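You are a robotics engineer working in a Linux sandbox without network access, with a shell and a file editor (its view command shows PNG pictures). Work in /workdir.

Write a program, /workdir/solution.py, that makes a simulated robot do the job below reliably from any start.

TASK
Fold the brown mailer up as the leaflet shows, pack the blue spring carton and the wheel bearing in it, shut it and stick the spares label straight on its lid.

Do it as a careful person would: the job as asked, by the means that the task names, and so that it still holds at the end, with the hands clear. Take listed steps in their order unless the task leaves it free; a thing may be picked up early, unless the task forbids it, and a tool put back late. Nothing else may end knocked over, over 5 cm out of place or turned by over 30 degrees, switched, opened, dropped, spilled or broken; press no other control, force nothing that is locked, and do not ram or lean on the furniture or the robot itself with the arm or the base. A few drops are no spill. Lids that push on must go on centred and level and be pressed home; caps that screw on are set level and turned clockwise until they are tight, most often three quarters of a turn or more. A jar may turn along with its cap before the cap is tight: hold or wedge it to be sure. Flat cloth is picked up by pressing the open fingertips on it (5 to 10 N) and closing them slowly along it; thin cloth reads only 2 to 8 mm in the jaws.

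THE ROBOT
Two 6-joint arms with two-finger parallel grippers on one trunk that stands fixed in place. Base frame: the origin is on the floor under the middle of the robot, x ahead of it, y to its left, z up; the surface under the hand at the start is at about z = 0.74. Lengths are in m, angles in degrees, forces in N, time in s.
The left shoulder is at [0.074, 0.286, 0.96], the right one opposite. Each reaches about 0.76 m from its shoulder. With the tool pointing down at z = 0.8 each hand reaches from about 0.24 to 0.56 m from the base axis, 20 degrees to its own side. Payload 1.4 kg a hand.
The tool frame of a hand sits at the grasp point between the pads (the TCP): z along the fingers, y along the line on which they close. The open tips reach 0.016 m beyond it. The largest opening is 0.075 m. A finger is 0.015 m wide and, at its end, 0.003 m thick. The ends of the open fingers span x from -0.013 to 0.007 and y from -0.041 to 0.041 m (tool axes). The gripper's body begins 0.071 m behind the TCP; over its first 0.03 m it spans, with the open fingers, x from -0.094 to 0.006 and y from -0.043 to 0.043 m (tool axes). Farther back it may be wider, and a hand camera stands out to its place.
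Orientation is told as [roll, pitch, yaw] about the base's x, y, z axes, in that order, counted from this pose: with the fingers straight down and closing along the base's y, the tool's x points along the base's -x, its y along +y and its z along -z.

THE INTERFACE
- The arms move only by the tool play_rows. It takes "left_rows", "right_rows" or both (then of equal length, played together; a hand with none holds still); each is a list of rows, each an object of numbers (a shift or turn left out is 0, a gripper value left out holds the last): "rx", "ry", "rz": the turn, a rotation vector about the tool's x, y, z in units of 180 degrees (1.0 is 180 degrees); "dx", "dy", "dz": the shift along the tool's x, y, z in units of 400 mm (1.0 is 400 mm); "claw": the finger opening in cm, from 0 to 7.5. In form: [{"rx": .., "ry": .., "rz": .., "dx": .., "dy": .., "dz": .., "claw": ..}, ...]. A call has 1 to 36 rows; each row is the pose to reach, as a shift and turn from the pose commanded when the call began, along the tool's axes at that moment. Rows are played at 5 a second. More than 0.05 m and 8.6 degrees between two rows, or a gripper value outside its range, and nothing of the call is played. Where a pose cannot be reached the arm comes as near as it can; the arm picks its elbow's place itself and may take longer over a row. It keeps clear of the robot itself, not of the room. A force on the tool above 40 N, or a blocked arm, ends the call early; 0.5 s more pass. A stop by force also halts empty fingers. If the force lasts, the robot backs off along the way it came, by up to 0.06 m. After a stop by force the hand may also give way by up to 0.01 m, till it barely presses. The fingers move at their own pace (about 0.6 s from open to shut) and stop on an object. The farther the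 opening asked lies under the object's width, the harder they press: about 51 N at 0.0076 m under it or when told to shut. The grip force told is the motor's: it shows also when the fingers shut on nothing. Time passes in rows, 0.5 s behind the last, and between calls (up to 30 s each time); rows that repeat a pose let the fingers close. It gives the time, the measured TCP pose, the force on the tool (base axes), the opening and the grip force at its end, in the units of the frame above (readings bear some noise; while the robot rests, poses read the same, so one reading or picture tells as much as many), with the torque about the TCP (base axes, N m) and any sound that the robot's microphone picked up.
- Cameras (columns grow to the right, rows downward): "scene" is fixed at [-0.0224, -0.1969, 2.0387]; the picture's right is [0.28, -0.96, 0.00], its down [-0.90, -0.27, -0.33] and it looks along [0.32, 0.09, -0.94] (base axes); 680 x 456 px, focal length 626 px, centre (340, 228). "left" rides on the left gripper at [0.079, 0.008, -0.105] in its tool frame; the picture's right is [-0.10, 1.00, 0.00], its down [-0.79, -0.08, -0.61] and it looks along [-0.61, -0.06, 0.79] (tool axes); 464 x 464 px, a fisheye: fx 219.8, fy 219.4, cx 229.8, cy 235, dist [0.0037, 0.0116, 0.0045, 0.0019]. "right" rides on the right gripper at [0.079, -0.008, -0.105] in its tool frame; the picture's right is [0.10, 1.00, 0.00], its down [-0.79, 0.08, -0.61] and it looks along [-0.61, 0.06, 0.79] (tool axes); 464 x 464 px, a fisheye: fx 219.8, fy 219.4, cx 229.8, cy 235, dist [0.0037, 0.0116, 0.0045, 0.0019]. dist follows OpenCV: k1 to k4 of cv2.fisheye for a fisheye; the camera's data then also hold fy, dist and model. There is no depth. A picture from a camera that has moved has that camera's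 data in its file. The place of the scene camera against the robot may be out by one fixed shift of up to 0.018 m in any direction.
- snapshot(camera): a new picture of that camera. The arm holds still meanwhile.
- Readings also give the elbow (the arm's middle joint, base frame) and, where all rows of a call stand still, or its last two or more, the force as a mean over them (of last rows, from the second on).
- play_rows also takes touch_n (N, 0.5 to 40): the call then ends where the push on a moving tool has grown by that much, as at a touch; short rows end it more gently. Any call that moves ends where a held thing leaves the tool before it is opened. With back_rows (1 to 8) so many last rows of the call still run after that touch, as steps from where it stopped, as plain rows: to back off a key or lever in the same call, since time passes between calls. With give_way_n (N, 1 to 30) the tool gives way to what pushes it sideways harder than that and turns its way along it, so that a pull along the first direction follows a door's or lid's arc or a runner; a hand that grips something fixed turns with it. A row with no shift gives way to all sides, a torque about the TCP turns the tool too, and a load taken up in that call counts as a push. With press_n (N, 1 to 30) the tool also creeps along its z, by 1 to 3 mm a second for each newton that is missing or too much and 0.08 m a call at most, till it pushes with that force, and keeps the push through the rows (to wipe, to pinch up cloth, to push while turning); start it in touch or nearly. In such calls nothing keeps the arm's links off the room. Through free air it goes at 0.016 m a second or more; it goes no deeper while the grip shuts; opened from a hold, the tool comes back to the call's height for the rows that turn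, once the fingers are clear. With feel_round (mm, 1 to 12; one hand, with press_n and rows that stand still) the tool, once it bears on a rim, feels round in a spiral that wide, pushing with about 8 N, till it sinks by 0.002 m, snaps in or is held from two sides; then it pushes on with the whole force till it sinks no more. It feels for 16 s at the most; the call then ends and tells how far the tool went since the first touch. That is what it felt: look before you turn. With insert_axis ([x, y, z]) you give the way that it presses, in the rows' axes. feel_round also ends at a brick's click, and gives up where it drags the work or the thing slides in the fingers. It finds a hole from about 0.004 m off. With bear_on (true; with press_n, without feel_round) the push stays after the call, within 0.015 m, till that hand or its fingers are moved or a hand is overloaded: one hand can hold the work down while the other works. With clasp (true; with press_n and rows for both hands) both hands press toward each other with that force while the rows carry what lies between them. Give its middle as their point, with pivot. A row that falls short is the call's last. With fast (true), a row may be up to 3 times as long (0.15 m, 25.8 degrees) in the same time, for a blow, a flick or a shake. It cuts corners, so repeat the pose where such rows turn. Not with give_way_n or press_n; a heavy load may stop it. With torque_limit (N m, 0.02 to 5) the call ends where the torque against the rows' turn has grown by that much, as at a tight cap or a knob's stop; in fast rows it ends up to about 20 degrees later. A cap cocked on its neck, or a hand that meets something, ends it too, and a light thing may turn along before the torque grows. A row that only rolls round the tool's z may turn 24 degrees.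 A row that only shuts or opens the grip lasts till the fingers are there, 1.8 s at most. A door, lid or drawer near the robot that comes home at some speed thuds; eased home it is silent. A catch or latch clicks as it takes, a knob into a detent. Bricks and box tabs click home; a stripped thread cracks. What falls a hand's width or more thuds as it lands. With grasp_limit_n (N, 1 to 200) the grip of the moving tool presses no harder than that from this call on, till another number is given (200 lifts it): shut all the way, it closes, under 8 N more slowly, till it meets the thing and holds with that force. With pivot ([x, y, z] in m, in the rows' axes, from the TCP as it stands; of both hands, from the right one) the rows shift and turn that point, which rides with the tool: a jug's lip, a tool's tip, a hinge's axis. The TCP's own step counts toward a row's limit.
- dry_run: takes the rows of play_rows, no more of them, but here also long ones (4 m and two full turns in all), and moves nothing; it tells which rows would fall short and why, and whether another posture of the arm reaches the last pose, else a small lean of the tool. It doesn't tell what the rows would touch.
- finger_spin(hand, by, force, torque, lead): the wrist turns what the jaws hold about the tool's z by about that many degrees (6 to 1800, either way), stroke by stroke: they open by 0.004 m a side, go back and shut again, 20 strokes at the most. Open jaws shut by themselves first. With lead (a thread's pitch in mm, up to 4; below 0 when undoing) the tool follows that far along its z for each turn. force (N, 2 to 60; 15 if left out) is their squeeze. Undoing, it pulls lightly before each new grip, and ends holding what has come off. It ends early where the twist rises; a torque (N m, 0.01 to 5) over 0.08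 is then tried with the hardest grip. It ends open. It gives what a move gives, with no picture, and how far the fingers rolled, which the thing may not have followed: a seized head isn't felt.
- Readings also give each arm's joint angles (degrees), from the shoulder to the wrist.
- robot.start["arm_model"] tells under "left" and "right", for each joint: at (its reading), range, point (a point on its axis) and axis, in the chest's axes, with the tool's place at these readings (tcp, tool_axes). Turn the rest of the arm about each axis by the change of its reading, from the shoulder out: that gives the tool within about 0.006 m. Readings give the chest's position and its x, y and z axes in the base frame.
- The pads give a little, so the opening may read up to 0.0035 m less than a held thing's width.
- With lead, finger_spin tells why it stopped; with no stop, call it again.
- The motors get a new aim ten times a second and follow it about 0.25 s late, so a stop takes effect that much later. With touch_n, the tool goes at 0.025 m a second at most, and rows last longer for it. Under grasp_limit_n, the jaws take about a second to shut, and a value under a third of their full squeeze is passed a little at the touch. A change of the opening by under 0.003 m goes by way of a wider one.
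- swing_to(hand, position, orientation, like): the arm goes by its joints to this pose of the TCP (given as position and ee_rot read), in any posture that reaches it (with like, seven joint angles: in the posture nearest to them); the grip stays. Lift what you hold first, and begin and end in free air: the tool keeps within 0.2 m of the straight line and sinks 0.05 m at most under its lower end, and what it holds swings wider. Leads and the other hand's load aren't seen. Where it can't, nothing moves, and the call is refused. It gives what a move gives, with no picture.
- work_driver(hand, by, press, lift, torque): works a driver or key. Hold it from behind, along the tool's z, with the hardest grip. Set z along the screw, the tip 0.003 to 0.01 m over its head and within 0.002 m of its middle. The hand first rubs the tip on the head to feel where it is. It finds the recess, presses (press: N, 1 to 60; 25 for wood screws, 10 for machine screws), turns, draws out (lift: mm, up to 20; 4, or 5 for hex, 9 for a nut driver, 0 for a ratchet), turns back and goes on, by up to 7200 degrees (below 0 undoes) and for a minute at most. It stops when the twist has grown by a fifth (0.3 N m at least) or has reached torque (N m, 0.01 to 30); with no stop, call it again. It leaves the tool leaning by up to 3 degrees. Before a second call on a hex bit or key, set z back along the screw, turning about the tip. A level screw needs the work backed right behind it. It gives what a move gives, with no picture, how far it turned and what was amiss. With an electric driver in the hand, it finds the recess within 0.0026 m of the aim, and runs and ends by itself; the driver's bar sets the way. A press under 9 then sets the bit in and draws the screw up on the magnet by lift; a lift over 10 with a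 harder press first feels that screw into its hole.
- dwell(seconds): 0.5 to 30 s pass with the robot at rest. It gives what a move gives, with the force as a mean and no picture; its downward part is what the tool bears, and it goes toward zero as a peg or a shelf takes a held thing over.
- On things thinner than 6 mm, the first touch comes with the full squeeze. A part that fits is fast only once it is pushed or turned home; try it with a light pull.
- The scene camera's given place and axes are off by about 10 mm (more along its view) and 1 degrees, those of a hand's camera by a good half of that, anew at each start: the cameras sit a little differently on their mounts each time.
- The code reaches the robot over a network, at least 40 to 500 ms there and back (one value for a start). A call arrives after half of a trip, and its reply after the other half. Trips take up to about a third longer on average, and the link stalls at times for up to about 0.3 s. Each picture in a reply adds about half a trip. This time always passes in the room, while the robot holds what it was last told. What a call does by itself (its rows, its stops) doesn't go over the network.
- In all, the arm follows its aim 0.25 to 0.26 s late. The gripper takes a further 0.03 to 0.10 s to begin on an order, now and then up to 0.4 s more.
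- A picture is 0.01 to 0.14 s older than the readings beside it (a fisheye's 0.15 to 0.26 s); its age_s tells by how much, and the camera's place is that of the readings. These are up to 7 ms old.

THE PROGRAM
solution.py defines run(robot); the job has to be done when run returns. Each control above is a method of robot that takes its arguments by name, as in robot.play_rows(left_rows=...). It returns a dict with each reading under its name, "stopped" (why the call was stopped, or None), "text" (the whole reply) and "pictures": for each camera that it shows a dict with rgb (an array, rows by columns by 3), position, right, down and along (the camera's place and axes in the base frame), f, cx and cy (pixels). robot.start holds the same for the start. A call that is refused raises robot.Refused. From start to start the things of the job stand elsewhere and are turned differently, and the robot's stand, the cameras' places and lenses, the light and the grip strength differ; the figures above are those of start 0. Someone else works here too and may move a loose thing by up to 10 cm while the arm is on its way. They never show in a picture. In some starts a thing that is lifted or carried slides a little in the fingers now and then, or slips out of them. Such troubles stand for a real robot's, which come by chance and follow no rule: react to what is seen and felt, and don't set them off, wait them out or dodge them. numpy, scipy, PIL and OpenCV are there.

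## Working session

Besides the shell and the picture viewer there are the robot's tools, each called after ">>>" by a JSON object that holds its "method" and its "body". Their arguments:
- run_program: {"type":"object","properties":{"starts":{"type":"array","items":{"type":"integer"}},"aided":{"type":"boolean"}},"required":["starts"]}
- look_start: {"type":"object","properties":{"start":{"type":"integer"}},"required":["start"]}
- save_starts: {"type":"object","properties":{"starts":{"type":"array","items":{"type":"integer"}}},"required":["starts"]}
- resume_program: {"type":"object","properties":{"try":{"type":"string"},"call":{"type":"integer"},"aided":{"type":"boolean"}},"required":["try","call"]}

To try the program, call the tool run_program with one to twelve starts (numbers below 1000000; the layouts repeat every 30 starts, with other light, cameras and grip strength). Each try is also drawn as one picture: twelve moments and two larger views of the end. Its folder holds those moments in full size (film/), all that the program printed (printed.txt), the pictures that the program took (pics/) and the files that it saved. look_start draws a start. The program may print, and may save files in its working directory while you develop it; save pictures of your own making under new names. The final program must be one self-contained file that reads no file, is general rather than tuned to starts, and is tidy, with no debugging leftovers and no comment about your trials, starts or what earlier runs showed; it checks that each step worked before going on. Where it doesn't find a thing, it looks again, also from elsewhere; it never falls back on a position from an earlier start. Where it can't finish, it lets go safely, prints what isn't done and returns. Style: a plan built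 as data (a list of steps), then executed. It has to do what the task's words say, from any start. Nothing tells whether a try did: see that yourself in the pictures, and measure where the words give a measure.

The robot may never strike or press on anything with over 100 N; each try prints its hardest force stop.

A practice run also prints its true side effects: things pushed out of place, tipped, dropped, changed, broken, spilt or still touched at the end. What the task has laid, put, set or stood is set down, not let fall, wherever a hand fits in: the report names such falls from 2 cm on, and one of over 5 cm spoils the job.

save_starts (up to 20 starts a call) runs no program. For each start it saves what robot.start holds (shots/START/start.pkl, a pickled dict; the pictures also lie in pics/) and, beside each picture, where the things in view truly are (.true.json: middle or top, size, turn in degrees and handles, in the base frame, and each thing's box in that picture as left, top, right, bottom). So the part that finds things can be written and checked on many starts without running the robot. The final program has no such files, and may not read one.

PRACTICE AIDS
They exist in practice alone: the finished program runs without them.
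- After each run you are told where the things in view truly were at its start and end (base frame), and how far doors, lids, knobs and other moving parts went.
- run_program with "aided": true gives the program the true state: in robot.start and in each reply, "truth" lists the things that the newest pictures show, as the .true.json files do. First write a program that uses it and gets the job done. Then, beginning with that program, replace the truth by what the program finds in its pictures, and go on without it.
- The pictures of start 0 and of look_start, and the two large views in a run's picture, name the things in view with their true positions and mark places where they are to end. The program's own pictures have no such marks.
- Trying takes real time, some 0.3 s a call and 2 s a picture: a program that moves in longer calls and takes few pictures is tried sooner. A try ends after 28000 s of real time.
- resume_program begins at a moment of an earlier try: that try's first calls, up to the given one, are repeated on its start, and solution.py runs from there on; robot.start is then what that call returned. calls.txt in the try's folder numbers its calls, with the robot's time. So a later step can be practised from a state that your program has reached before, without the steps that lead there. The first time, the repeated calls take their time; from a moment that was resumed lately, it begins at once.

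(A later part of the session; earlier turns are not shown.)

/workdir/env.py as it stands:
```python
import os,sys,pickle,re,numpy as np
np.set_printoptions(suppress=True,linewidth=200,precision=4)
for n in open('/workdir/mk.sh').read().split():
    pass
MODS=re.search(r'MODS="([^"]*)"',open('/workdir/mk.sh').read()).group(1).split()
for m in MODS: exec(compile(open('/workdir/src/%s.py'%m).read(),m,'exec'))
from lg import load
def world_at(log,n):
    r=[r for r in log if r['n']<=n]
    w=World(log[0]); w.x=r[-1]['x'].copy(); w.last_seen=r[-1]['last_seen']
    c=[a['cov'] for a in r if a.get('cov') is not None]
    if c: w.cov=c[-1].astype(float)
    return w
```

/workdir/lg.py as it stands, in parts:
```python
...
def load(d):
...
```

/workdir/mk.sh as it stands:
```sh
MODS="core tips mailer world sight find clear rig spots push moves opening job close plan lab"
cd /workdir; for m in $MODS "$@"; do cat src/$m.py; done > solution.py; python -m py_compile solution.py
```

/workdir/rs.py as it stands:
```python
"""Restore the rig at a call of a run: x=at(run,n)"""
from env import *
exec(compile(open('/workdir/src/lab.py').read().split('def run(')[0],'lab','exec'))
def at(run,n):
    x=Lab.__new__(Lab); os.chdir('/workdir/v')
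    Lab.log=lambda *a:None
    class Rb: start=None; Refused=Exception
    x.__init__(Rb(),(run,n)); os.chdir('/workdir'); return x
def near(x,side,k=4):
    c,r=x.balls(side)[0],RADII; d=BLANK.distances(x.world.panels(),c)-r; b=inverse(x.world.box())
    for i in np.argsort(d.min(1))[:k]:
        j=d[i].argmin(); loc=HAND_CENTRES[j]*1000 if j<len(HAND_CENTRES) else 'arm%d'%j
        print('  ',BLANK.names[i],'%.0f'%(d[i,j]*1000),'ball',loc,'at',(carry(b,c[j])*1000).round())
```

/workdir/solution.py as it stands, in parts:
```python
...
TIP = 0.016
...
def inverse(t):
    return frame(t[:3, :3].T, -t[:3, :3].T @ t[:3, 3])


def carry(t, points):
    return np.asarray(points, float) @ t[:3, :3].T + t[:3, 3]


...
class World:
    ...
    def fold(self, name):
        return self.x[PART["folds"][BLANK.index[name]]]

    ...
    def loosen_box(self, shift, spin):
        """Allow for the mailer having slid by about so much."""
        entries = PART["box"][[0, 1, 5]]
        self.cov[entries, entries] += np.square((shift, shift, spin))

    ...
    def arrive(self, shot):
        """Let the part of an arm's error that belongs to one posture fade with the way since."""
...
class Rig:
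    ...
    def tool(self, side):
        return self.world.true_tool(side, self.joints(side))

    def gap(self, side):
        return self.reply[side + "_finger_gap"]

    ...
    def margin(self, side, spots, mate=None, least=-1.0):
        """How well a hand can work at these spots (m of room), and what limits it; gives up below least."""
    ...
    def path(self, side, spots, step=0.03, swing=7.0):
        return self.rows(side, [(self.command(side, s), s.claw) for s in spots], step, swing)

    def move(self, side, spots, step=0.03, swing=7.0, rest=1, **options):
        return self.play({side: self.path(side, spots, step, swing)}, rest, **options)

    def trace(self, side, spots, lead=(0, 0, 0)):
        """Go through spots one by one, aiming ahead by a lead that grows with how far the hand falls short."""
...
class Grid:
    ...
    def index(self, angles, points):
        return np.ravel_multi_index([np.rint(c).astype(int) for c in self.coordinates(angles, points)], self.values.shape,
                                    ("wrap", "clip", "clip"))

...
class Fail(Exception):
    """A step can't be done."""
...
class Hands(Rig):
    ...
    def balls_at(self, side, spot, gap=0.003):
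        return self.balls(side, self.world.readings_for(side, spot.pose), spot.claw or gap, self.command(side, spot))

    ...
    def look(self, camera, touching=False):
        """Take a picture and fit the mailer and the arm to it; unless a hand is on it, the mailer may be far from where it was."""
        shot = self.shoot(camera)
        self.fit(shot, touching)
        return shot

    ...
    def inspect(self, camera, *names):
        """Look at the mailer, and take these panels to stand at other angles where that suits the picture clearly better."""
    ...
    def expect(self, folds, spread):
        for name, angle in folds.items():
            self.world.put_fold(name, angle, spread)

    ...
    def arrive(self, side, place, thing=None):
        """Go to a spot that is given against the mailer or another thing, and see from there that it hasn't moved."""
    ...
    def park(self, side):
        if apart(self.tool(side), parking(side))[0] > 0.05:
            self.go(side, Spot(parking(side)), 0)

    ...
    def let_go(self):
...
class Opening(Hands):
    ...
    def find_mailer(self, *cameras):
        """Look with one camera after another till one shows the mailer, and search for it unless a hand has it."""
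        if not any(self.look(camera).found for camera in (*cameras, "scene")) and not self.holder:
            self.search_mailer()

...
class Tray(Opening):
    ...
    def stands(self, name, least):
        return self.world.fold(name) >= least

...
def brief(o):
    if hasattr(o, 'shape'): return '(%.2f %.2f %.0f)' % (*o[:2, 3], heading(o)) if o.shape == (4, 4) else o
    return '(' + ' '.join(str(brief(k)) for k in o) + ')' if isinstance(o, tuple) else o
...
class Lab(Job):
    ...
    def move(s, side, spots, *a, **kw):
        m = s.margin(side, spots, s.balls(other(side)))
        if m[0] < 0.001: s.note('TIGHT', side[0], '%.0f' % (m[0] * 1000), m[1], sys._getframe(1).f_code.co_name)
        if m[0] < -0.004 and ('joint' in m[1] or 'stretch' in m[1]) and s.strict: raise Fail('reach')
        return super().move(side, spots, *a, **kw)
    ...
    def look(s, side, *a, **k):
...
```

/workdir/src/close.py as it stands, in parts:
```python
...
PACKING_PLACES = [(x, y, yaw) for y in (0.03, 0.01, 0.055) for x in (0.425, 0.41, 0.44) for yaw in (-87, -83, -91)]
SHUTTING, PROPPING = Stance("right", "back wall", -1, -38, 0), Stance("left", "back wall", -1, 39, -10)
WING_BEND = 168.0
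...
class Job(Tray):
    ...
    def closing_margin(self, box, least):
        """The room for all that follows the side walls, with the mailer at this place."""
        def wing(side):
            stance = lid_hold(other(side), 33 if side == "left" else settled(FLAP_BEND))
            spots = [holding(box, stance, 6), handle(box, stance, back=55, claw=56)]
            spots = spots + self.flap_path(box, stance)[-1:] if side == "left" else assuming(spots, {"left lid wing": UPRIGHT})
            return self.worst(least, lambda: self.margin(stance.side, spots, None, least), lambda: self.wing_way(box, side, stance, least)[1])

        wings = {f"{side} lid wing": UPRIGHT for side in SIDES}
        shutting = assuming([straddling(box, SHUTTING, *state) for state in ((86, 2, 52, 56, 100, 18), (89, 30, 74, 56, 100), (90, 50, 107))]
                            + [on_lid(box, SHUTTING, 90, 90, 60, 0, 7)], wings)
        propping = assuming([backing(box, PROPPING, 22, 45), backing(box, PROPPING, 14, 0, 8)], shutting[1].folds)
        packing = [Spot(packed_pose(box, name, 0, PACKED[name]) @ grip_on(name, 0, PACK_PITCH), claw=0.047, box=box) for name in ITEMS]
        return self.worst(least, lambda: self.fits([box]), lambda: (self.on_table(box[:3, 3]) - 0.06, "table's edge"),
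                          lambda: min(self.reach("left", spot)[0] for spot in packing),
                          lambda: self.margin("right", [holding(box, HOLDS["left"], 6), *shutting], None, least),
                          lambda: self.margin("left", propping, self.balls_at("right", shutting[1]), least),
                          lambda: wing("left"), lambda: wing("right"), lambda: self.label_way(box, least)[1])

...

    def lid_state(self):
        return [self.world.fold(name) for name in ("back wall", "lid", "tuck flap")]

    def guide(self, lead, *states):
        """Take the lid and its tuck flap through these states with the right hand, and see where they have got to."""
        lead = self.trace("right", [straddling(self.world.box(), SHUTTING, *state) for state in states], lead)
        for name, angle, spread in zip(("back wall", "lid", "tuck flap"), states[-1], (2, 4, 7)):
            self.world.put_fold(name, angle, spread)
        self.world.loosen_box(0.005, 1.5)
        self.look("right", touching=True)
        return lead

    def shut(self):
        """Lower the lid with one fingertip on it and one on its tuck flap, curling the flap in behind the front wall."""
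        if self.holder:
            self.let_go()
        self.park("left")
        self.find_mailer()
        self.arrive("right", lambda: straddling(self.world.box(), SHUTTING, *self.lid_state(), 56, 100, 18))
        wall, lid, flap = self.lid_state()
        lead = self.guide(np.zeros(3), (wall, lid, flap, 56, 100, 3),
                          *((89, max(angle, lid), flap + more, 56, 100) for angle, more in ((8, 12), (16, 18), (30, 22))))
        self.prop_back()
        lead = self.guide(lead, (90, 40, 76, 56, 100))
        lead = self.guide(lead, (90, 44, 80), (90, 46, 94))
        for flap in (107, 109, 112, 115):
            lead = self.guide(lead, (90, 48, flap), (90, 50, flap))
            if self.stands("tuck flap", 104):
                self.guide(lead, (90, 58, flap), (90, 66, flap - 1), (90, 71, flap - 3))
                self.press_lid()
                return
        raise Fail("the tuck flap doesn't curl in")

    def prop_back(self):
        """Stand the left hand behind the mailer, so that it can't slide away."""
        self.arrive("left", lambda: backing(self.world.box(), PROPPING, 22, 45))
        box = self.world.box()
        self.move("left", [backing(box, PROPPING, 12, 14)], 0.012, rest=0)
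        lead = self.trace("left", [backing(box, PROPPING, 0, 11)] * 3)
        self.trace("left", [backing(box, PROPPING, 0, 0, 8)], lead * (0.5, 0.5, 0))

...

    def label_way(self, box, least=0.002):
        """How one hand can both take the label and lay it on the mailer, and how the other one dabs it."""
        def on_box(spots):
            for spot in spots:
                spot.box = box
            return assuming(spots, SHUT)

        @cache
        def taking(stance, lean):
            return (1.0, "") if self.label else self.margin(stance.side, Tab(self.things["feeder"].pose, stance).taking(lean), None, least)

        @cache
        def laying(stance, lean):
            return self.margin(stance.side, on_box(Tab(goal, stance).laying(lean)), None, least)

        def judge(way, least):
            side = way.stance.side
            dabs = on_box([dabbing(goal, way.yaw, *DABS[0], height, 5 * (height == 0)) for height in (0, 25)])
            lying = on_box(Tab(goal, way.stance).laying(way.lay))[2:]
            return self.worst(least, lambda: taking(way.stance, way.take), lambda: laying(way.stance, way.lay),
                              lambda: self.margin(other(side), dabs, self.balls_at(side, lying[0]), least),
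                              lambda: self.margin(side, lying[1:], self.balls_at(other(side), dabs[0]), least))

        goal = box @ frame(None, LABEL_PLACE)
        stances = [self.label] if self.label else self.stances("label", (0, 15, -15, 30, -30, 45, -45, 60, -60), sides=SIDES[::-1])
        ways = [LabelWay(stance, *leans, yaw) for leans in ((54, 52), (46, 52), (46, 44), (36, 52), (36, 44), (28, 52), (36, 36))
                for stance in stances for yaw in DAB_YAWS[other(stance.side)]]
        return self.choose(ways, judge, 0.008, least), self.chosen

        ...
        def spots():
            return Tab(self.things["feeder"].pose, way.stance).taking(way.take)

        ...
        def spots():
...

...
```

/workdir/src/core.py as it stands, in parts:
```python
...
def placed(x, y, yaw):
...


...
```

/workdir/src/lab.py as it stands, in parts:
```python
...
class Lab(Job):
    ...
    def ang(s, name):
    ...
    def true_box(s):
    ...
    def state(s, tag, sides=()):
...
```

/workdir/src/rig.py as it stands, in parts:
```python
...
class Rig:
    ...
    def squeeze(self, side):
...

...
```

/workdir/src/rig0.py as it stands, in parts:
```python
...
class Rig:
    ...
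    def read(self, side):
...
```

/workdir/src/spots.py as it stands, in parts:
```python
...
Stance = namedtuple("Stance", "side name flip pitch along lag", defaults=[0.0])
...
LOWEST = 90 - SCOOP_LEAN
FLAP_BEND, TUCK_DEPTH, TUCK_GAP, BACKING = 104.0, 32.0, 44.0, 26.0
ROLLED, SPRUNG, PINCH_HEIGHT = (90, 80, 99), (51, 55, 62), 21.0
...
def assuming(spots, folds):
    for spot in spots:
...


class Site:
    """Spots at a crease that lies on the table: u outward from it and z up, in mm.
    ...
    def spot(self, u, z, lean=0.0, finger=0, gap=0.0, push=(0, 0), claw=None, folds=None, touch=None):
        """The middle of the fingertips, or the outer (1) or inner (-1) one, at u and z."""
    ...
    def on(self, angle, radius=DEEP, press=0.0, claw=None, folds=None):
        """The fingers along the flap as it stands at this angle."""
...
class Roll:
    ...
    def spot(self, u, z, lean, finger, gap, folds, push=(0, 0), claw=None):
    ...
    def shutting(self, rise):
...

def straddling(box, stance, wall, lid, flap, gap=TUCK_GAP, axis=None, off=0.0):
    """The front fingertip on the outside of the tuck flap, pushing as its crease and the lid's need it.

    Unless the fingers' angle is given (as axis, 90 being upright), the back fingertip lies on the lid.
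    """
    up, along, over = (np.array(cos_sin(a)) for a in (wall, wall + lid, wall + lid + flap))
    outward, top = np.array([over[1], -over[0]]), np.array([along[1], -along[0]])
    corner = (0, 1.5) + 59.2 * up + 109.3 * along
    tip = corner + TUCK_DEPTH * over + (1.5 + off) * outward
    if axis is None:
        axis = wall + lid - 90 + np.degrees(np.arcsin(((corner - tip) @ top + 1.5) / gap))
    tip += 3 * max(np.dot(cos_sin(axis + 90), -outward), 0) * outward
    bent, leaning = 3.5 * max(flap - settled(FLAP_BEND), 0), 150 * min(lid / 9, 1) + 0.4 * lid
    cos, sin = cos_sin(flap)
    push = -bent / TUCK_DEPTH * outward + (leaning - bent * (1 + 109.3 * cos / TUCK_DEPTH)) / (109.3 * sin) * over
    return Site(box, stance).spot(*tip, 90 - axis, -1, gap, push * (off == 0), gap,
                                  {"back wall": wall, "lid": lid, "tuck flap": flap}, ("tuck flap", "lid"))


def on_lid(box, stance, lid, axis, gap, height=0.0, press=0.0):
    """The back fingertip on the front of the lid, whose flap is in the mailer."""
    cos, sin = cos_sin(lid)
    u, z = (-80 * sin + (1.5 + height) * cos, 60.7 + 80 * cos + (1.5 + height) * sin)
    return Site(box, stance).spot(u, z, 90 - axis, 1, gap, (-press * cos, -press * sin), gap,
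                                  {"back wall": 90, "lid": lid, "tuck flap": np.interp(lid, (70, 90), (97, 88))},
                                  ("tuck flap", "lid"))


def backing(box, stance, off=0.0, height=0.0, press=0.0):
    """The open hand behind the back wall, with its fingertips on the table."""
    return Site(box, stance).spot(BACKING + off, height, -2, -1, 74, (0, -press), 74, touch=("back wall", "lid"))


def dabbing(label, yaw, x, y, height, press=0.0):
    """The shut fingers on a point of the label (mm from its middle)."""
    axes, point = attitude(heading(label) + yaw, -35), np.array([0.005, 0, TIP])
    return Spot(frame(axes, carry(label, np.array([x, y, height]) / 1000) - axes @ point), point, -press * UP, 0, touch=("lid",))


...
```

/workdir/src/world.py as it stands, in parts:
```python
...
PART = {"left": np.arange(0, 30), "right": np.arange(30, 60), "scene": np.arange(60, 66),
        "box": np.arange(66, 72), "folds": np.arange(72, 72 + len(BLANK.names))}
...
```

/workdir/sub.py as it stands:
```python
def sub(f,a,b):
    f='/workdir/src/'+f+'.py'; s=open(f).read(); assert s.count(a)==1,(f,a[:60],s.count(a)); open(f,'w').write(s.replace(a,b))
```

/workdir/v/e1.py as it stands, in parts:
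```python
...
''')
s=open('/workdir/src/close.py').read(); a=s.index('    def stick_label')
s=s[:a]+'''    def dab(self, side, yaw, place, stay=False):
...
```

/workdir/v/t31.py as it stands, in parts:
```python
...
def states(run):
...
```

```bash
cd /workdir && python - <<'E'
import re
s=open('src/spots.py').read()
a,b=s.index('def straddling'),s.index('def on_lid')
s=s[:a]+'''def lid_corner(state):
    """The tuck flap's crease as u + iz (mm), and the ways in which the lid and the flap run, for three angles from the back wall on."""
    up, along, over = np.exp(1j * np.radians(np.cumsum(state)))
    return 1.5j + 59.2 * up + 109.3 * along, along, over


def straddling(box, stance, state, depth=TUCK_DEPTH, pinch=False, off=0.0):
    """The front fingertip on the outside of the tuck flap, so far from its crease; in a pinch the back one is on the lid."""
    corner, along, over = lid_corner(state)
    front = corner + over * (depth - 1j * (1.5 + off))
    chord = corner - along * (0.8 * depth + 1.5j) - front if pinch else 56 + 2j
    return Site(box, stance).spot(front.real, front.imag, -np.angle(chord, True), -1, abs(chord), (0, -3.0 * (off == 0)), abs(chord),
                                  dict(zip(LID_PANELS, state)), LID_PANELS[1:])


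'''+s[b:]
a,b=s.index('def backing'),s.index('def dabbing')
s=s[:a]+s[b:]
s=s.replace('FLAP_BEND, TUCK_DEPTH, TUCK_GAP, BACKING = 104.0, 32.0, 44.0, 26.0','FLAP_BEND, TUCK_DEPTH = 104.0, 34.0\nLID_PANELS = ("back wall", "lid", "tuck flap")')
open('src/spots.py','w').write(s)
s=open('src/close.py').read()
a,b=s.index('    def lid_state'),s.index('    def label_way')
s=s[:a]+'''    def lid_state(self):
        return [self.world.fold(name) for name in LID_PANELS]

    def tuck_depth(self):
        """How far from the tuck flap's crease the right hand's front fingertip is."""
        corner, _, over = lid_corner(self.lid_state())
        _, y, z = 1000 * carry(inverse(self.world.box()) @ self.tool("right"), (0.004, self.gap("right") / 2, TIP))
        return ((y - 56.5 + 1j * z - corner) / over).real

    def guide(self, lead, states, *grip):
        """Take the lid and its tuck flap through these angles with the right hand, and see where they have got to."""
        lead = self.trace("right", [straddling(self.world.box(), SHUTTING, (90, *state), *grip) for state in states], lead)
        self.expect({"back wall": 90.5}, 1.5)
        self.expect({"lid": states[-1][0], "tuck flap": min(states[-1][1], 112)}, 5)
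        self.world.loosen_box(0.003, 1.5)
        if not self.look("right", touching=True).found:
            raise Fail("the lid isn't where it should be")
        return lead

    def shut(self):
        """Draw the lid down by its tuck flap, pinch the two together till the flap curls under, and lower it into the mailer."""
        def above(off):
            return straddling(self.world.box(), SHUTTING, self.lid_state(), off=off)

        if self.holder:
            self.let_go()
        self.park("left")
        self.find_mailer()
        self.arrive("right", lambda: above(18))
        first = self.world.fold("lid")
        lead = self.guide(self.trace("right", [above(3)]), [(max(lid, first), flap) for lid, flap in ((5, 72), (9, 88), (22, 92), (36, 92))])
        depth = self.tuck_depth()
        print("depth", depth)
        if not 24 < depth < 48:
            raise Fail("the finger has slid on the tuck flap")
        lead = self.guide(lead, [(36, 92), (39, 103)], depth, True)
        for flap in (112, 121, 130):
            lead = self.guide(lead, [(46, flap), (54, flap)], depth, True)
            print("depth", self.tuck_depth())
            if self.stands("tuck flap", 106):
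                self.guide(lead, [(lid, flap) for lid in (62, 68, 72)], depth, True)
                self.press_lid()
                return
        raise Fail("the tuck flap doesn't curl in")

    def press_lid(self):
        box = self.world.box()
        self.move("right", [on_lid(box, SHUTTING, *way, 0, 3.5) for way in ((74, 125, 43), (77, 112, 47), (80, 100, 52), (86, 92, 60))], 0.006, 3, 2)
        self.move("right", [on_lid(box, SHUTTING, 90, 90, 60, 0, 7)], 0.006, 3, 4)
        self.move("right", [on_lid(box, SHUTTING, 90, 90, 60), on_lid(box, SHUTTING, 90, 95, 60, 75)], 0.012, rest=2)
        self.expect({"back wall": 90, "lid": 90, "tuck flap": 88}, 3)
        self.world.loosen_box(0.005, 1.5)
        self.inspect("right", "lid")
        self.park("right")
        self.inspect("scene", "lid")

'''+s[b:]
s=s.replace('SHUTTING, PROPPING = Stance("right", "back wall", -1, -38, 0), Stance("left", "back wall", -1, 39, -10)','SHUTTING = Stance("right", "back wall", -1, -40, 0)')
a,b=s.index('        shutting = assuming('),s.index('        packing = [Spot')
s=s[:a]+'''        shutting = assuming([straddling(box, SHUTTING, (86, 2, 52), off=18), straddling(box, SHUTTING, (90, 9, 88)),
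                             *(straddling(box, SHUTTING, (90, *state), pinch=True) for state in ((36, 92), (68, 112))),
                             on_lid(box, SHUTTING, 90, 90, 60, 0, 7)], wings)
'''+s[b:]
s=s.replace('''                          lambda: self.margin("left", propping, self.balls_at("right", shutting[1]), least),\n''','')
open('src/close.py','w').write(s)
E
cat > src/z7.py <<'E'
AT={2:408,3:500,6:463,8:424,14:394}
RESUME=lambda s:('052_start%d'%s,AT[s])
STOP=7
TRIES=1
E
sh mk.sh z7; grep -n "TUCK_GAP\|backing\|PROPPING" solution.py; cat > v/t49.py <<'E'
import sys; sys.path.insert(0,'/workdir')
from rs import *
for run,n in (('052_start2',410),('052_start14',396),('052_start8',426)):
    x=at(run,n); x.note=lambda *a:None; box=x.world.box(); print(run,brief(box)); o=[]
    for lid,flap,p in ((0,54,0),(9,88,0),(22,92,0),(36,92,0),(36,92,1),(39,103,1),(46,112,1),(62,112,1),(72,112,1),(72,121,1)):
        s=straddling(box,SHUTTING,(90,lid,flap),34,p); m=x.margin(R,[s]); o.append('%.0f: %.0f %s'%(s.claw*1000,m[0]*1000,m[1]))
    print(*o,sep=' | '); print((1000*carry(inverse(box)@s.pose,s.point)).round(),s.point,(1000*carry(inverse(box)@s.pose,s.point*(1,-1,1))).round())
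E
python v/t49.py
```

```text
052_start2 (0.43 0.04 -85)
56: 1 full stretch | 56: 32 full stretch | 56: 41 lid | 56: 41 right lid wing | 45: 40 right lid wing | 41: 35 right lid wing | 37: 38 right lid wing | 37: 32 front wall | 37: 15 front wall | 33: 16 front wall
[ -0. -41.  61.] [0.004  0.0166 0.016 ] [ -0. -21.  87.]
052_start14 (0.42 0.03 -90)
56: 16 full stretch | 56: 41 lid | 56: 41 lid | 56: 41 right lid wing | 45: 40 right lid wing | 41: 34 right lid wing | 37: 36 right lid wing | 37: 32 front wall | 37: 16 front wall | 33: 16 front wall
[  0. -41.  61.] [0.004  0.0166 0.016 ] [  0. -21.  87.]
052_start8 (0.43 0.03 -87)
56: 14 full stretch | 56: 41 lid | 56: 41 lid | 56: 41 right lid wing | 45: 40 right lid wing | 41: 34 right lid wing | 37: 35 right lid wing | 37: 32 front wall | 37: 16 front wall | 33: 16 front wall
[  0. -41.  61.] [0.004  0.0166 0.016 ] [  0. -21.  87.]
```

```bash
cd /workdir && python - <<'E'
from sub import sub
sub('spots','if pinch else 56 + 2j','if pinch else complex(55, np.interp(state[1], (5, 30), (10, 0)))')
E
sh mk.sh z7; python v/t49.py | grep '|' | cut -c1-90
```

```text
56: 29 full stretch | 56: 41 lid | 55: 41 lid | 55: 42 right lid wing | 45: 40 right lid w
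56: 43 full stretch | 56: 41 lid | 55: 41 lid | 55: 42 right lid wing | 45: 40 right lid w
56: 42 full stretch | 56: 41 lid | 55: 41 lid | 55: 42 right lid wing | 45: 40 right lid w
```

>>> {"method": "resume_program", "body": {"try": "052_start2", "call": 408, "aided": true}}

```text
start 2: the program ran to its end; ended at 940 s after 26 calls; force stops 0; side effects: none; picture: runs/053_start2/film.png
truly, at the start (base frame, m): brown mailer middle [0.482, -0.135, 0.741], turned -109.0 degrees; blue spring carton middle [0.406, 0.163, 0.749], turned -151.0 degrees; brown mailer inside top [0.486, -0.136, 0.743], turned -109.0 degrees; wheel bearing middle [0.571, 0.121, 0.748], turned -164.0 degrees; spares label middle [0.584, -0.396, 0.815], turned -110.0 degrees; brown mailer right front ear middle [0.365, -0.216, 0.741], turned to -0.0 degrees (shut 90.0, open 0.0); brown mailer right wall top middle [0.432, -0.282, 0.741], turned to 0.0 degrees (shut 90.0, open 0.0); brown mailer right outer wall middle [0.442, -0.251, 0.741], turned to -0.0 degrees (shut 90.0, open 0.0); brown mailer right inner wall middle [0.421, -0.313, 0.741], turned to 0.0 degrees (shut 90.0, open 0.0); brown mailer front wall middle [0.401, -0.107, 0.741], turned to 0.0 degrees (shut 90.0, open 0.0); brown mailer right back ear middle [0.525, -0.271, 0.741], turned to 0.0 degrees (shut 90.0, open 0.0); brown mailer back wall middle [0.564, -0.163, 0.741], turned to -0.0 degrees (shut 90.0, open 0.0); brown mailer left front ear middle [0.44, 0.001, 0.741], turned to -0.0 degrees (shut 90.0, open 0.0); brown mailer right lid wing middle [0.611, -0.288, 0.741], turned to 0.0 degrees (shut 90.0, open 0.0); brown mailer left outer wall middle [0.522, -0.018, 0.741], turned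 to -0.0 degrees (shut 90.0, open 0.0); label feeder middle [0.62, -0.409, 0.777], turned -110.0 degrees
truly, at the end (base frame, m): brown mailer middle [0.491, 0.04, 0.741], turned -84.0 degrees; blue spring carton middle [0.485, 0.072, 0.752], turned -173.0 degrees; brown mailer inside top [0.495, 0.04, 0.743], turned -84.0 degrees; wheel bearing middle [0.49, 0.009, 0.751], turned -144.0 degrees; spares label middle [0.584, -0.396, 0.815], turned -110.0 degrees; label feeder middle [0.62, -0.409, 0.777], turned -110.0 degrees; brown mailer left wall top middle [0.482, 0.13, 0.801], turned to 80.9 degrees (shut 90.0, open 0.0); brown mailer left lid wing middle [0.483, 0.121, 0.823], turned to 91.4 degrees (shut 90.0, open 0.0); brown mailer left front ear middle [0.449, 0.126, 0.771], turned to 89.5 degrees (shut 90.0, open 0.0); brown mailer left outer wall middle [0.482, 0.133, 0.771], turned to 89.6 degrees (shut 90.0, open 0.0); brown mailer left inner wall middle [0.482, 0.126, 0.773], turned to 98.3 degrees (shut 90.0, open 0.0); brown mailer left back ear middle [0.513, 0.133, 0.77], turned to 89.5 degrees (shut 90.0, open 0.0)
truly, parts that move: brown mailer right front ear turns from 90 (shut) to 0 (open) degrees: -0 at the start, -14.9 to 167.5 on the way, 89.5 at the end; brown mailer right wall top turns from 90 (shut) to 0 (open) degrees: 0 at the start, 0 to 98.7 on the way, 80.2 at the end; brown mailer right outer wall turns from 90 (shut) to 0 (open) degrees: -0 at the start, -0.1 to 90.6 on the way, 89.6 at the end; brown mailer right inner wall turns from 90 (shut) to 0 (open) degrees: 0 at the start, 0 to 111 on the way, 99 at the end; brown mailer front wall turns from 90 (shut) to 0 (open) degrees: 0 at the start, -0.1 to 143.5 on the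 way, 86.2 at the end; brown mailer right back ear turns from 90 (shut) to 0 (open) degrees: 0 at the start, -1.3 to 172 on the way, 89.5 at the end; brown mailer back wall turns from 90 (shut) to 0 (open) degrees: -0 at the start, -0.2 to 138.2 on the way, 90.1 at the end; brown mailer left front ear turns from 90 (shut) to 0 (open) degrees: -0 at the start, -14.9 to 170.5 on the way, 89.5 at the end
```

```bash
cd /workdir; cut -c1-130 runs/053_start2/notes.txt
```

```text
408 ## t897 shut the lid
410 look s 137 0.99 2 dbox -15 -3 -0.2 tf-6
412 look r 72 0.96 1 [0 0 0] dbox -15 -3 -0.2
413 trace R[2 71 199]g56/0F[-2 5 2] fw=86 bw=86 l=2 tf=50 lfe=90 lbe=90 low=90 lwt=81 liw=99 llw=91 rfe=90 rbe=90 row=90 rwt=80 ri
414 trace R[3 46 181]g56/0F[-1 4 4] l=12 tf=69
415 trace R[3 35 173]g56/0F[-1 3 4] bw=88 l=14 tf=78
416 trace R[3 11 154]g55/0F[2 -1 3] l=27 tf=81
417 trace R[0 -17 126]g55/1F[0 0 3] l=37 tf=86
418 look r 81 0.99 2 [-1 1 0] dbox -16 -5 -0.4
418 ## t916 depth 40.834062561464
419 trace R[-2 -16 126]g54/0F[1 -4 2] bw=90 tf=87
420 trace R[-1 -24 112]g49/2F[-1 0 3] l=47 tf=90
421 look r 77 0.96 4 [-2 -1 0] dbox -15 -7 -0.5
422 trace R[2 -22 96]g43/1F[-1 1 1] bw=92 l=61 tf=81 box 460 37 -85
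423 trace R[4 -28 87]g43/1F[-1 1 1] l=67 tf=76
424 look r 63 0.74 18 [-4 -7 -1] dbox -27 -7 -0.2 fw-5 l+7 tf+27
424 ## t923 depth 25.711194879817423
425 trace R[3 -19 102]g40/0F[1 -3 1] bw=84 l=61 tf=67 box 476 37 -84
426 trace R[2 -25 86]g40/0F[-1 1 1] l=70
427 look r 63 0.72 16 [-2 -12 -4] dbox -34 -8 -0.4 fw-8 tf+44
427 ## t927 depth 21.698118556627957
428 trace R[-1 -27 78]g40/0F[1 -1 2] bw=92 l=73 box 488 39 -84
429 trace R[-1 -27 69]g40/0F[0 0 2] l=78
430 trace R[-2 -26 66]g40/0F[1 -1 3] l=80 box 491 40 -84
431 look r 64 0.67 12 LOST [0 0 0] dbox -49 -10 -0.6 fw-8 l-8 tf+46
431 ## t932 Trouble while trying to shut the lid: the lid isn't where it should be
432 back_of R[26 -51 103]g40/0F[-1 0 -1] l=51 tf=54
433 ## t940 Not done: shut the lid; take the label; lay the label on the lid; press the label down; see that the label sits straig
434 look s 96 0.99 1 dbox -15 -3 -0.6
434 end fw=80 l=72 tf=112
434 label true [426. 48. 13.] -25.8
```

```bash
cd /workdir && cat > v/t50.py <<'E'
"""true tip depths during the shut: python v/t50.py run first last"""
import sys; sys.path.insert(0,'/workdir')
from rs import *
run,a,b=sys.argv[1],int(sys.argv[2]),int(sys.argv[3])
L={d['n']:d for d in load(run) if d['what']!='start'}
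src=run if len(sys.argv)<5 else sys.argv[4]
x=at(run,a); w=x.world; x.truth={t['name']:t for t in L[a]['truth']}; off=w.x[PART['box']][[0,1,5]]-x.true_box()
for n in range(a,b+1):
    d=L.get(n)
    if not d or d['what']!='play_rows': continue
    x.reply=d; x.truth={t['name']:t for t in d['truth']}; st=[x.ang(k) for k in ('back wall','lid','tuck flap')]; tb=np.array(x.true_box())
    T=inverse(placed(*(tb+off)))@x.tool(R); g=x.gap(R); up,along,over=np.exp(1j*np.radians(np.cumsum(st))); c=1.5j+59.2*up+109.3*along
    f,k=[complex(p[1]-56.5,p[2]) for p in (1000*carry(T,(.004,s*g/2,TIP)) for s in (1,-1))]
    F,K=(f-c)/over,(c-k)/along
    print(n,np.round(st),'g%.0f/%.1f'%(g*1e3,x.squeeze(R)),'axis %.0f'%(90+np.angle(k-f,True)),'front d%.0f off%.0f'%(F.real,-F.imag-1.5),'back d%.0f off%.0f'%(K.real,K.imag-1.5),'box %.0f'%(tb[0]*1e3),np.round(d['right_contact_force']))
E
python v/t50.py 053_start2 412 431; python v/t50.py 052_start3 504 531
```

```text
413 [86.  2. 50.] g56/0.0 axis 99 front d31 off4 back d-35 off33 box 441 [2. 1. 0.]
414 [86. 12. 69.] g56/0.0 axis 100 front d25 off1 back d-13 off33 box 441 [2. 1. 3.]
415 [88. 14. 78.] g56/0.0 axis 99 front d25 off1 back d-3 off31 box 441 [2. 1. 2.]
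416 [90. 27. 81.] g55/0.1 axis 93 front d24 off1 back d16 off25 box 441 [-0. -2.  3.]
417 [90. 37. 86.] g55/1.0 axis 88 front d41 off-0 back d30 off1 box 441 [0. 1. 3.]
419 [90. 36. 87.] g54/0.2 axis 87 front d39 off0 back d31 off1 box 441 [-3. -1.  2.]
420 [90. 47. 90.] g49/1.7 axis 94 front d33 off-0 back d32 off1 box 441 [-0.  1.  2.]
422 [85. 61. 81.] g43/1.3 axis 107 front d42 off0 back d20 off-9 box 460 [-1.  0.  1.]
423 [85. 67. 76.] g43/1.2 axis 114 front d44 off-0 back d15 off-10 box 460 [ 0. -1.  1.]
425 [85. 61. 67.] g40/0.4 axis 113 front d41 off-3 back d7 off-7 box 476 [-1. -1.  1.]
426 [85. 70. 67.] g40/0.2 axis 120 front d41 off-1 back d7 off-7 box 476 [1. 0. 1.]
428 [85. 73. 67.] g40/0.1 axis 129 front d42 off-1 back d3 off-6 box 488 [-1. -1.  1.]
429 [85. 78. 67.] g40/0.1 axis 135 front d42 off-1 back d2 off-5 box 488 [-0.  0.  2.]
430 [85. 80. 66.] g40/0.0 axis 139 front d43 off-1 back d-0 off-5 box 491 [-1. -0.  1.]
505 [91. -1. 49.] g56/0.1 axis 99 front d29 off6 back d-34 off37 box 433 [ 2.  1. -0.]
506 [91.  7. 54.] g56/0.1 axis 99 front d31 off3 back d-23 off32 box 433 [3. 2. 0.]
507 [91. 11. 67.] g56/0.0 axis 100 front d33 off2 back d-15 off25 box 433 [2. 1. 3.]
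508 [91. 24. 75.] g56/0.1 axis 100 front d33 off2 back d2 off21 box 433 [2. 1. 2.]
510 [91. 24. 75.] g56/0.0 axis 100 front d33 off2 back d2 off21 box 433 [1. 0. 2.]
512 [91. 24. 75.] g56/0.1 axis 100 front d33 off2 back d3 off21 box 433 [ 1. -0.  2.]
513 [91. 24. 75.] g56/0.1 axis 100 front d33 off2 back d3 off21 box 433 [2. 0. 1.]
514 [91. 24. 75.] g56/0.2 axis 100 front d33 off2 back d3 off21 box 433 [1. 1. 2.]
515 [91. 24. 75.] g56/0.1 axis 100 front d33 off2 back d3 off21 box 433 [2. 1. 2.]
516 [91. 24. 75.] g56/0.0 axis 100 front d32 off2 back d3 off22 box 433 [1. 1. 2.]
517 [91. 39. 81.] g56/0.4 axis 99 front d31 off1 back d21 off16 box 433 [0. 1. 3.]
519 [91. 40. 86.] g44/1.1 axis 93 front d33 off0 back d23 off1 box 433 [-2. -0.  2.]
520 [91. 46. 95.] g44/1.9 axis 95 front d30 off-1 back d31 off2 box 434 [-2.  1.  5.]
522 [ 91.  47. 114.] g44/2.0 axis 97 front d30 off-2 back d42 off4 box 435 [-5.  1.  3.]
523 [ 91.  50. 116.] g44/1.2 axis 98 front d30 off-2 back d44 off4 box 435 [-4.  2.  3.]
525 [ 91.  57. 116.] g44/1.4 axis 107 front d30 off-2 back d42 off4 box 438 [-2.  0.  2.]
526 [ 91.  64. 116.] g44/0.3 axis 116 front d31 off-1 back d42 off5 box 438 [-3.  1.  2.]
527 [ 91.  68. 116.] g44/0.6 axis 122 front d33 off-1 back d40 off4 box 438 [-1.  0.  2.]
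529 [ 91.  63. 100.] g60/0.7 axis 92 front d24 off18 back d39 off-0 box 438 [-1. -0.  3.]
530 [91. 84. 94.] g60/0.5 axis 91 front d4 off18 back d41 off0 box 438 [0. 0. 2.]
531 [91. 91. 88.] g60/0.4 axis 90 front d-3 off20 back d39 off-0 box 435 [ 2. -0.  5.]
```

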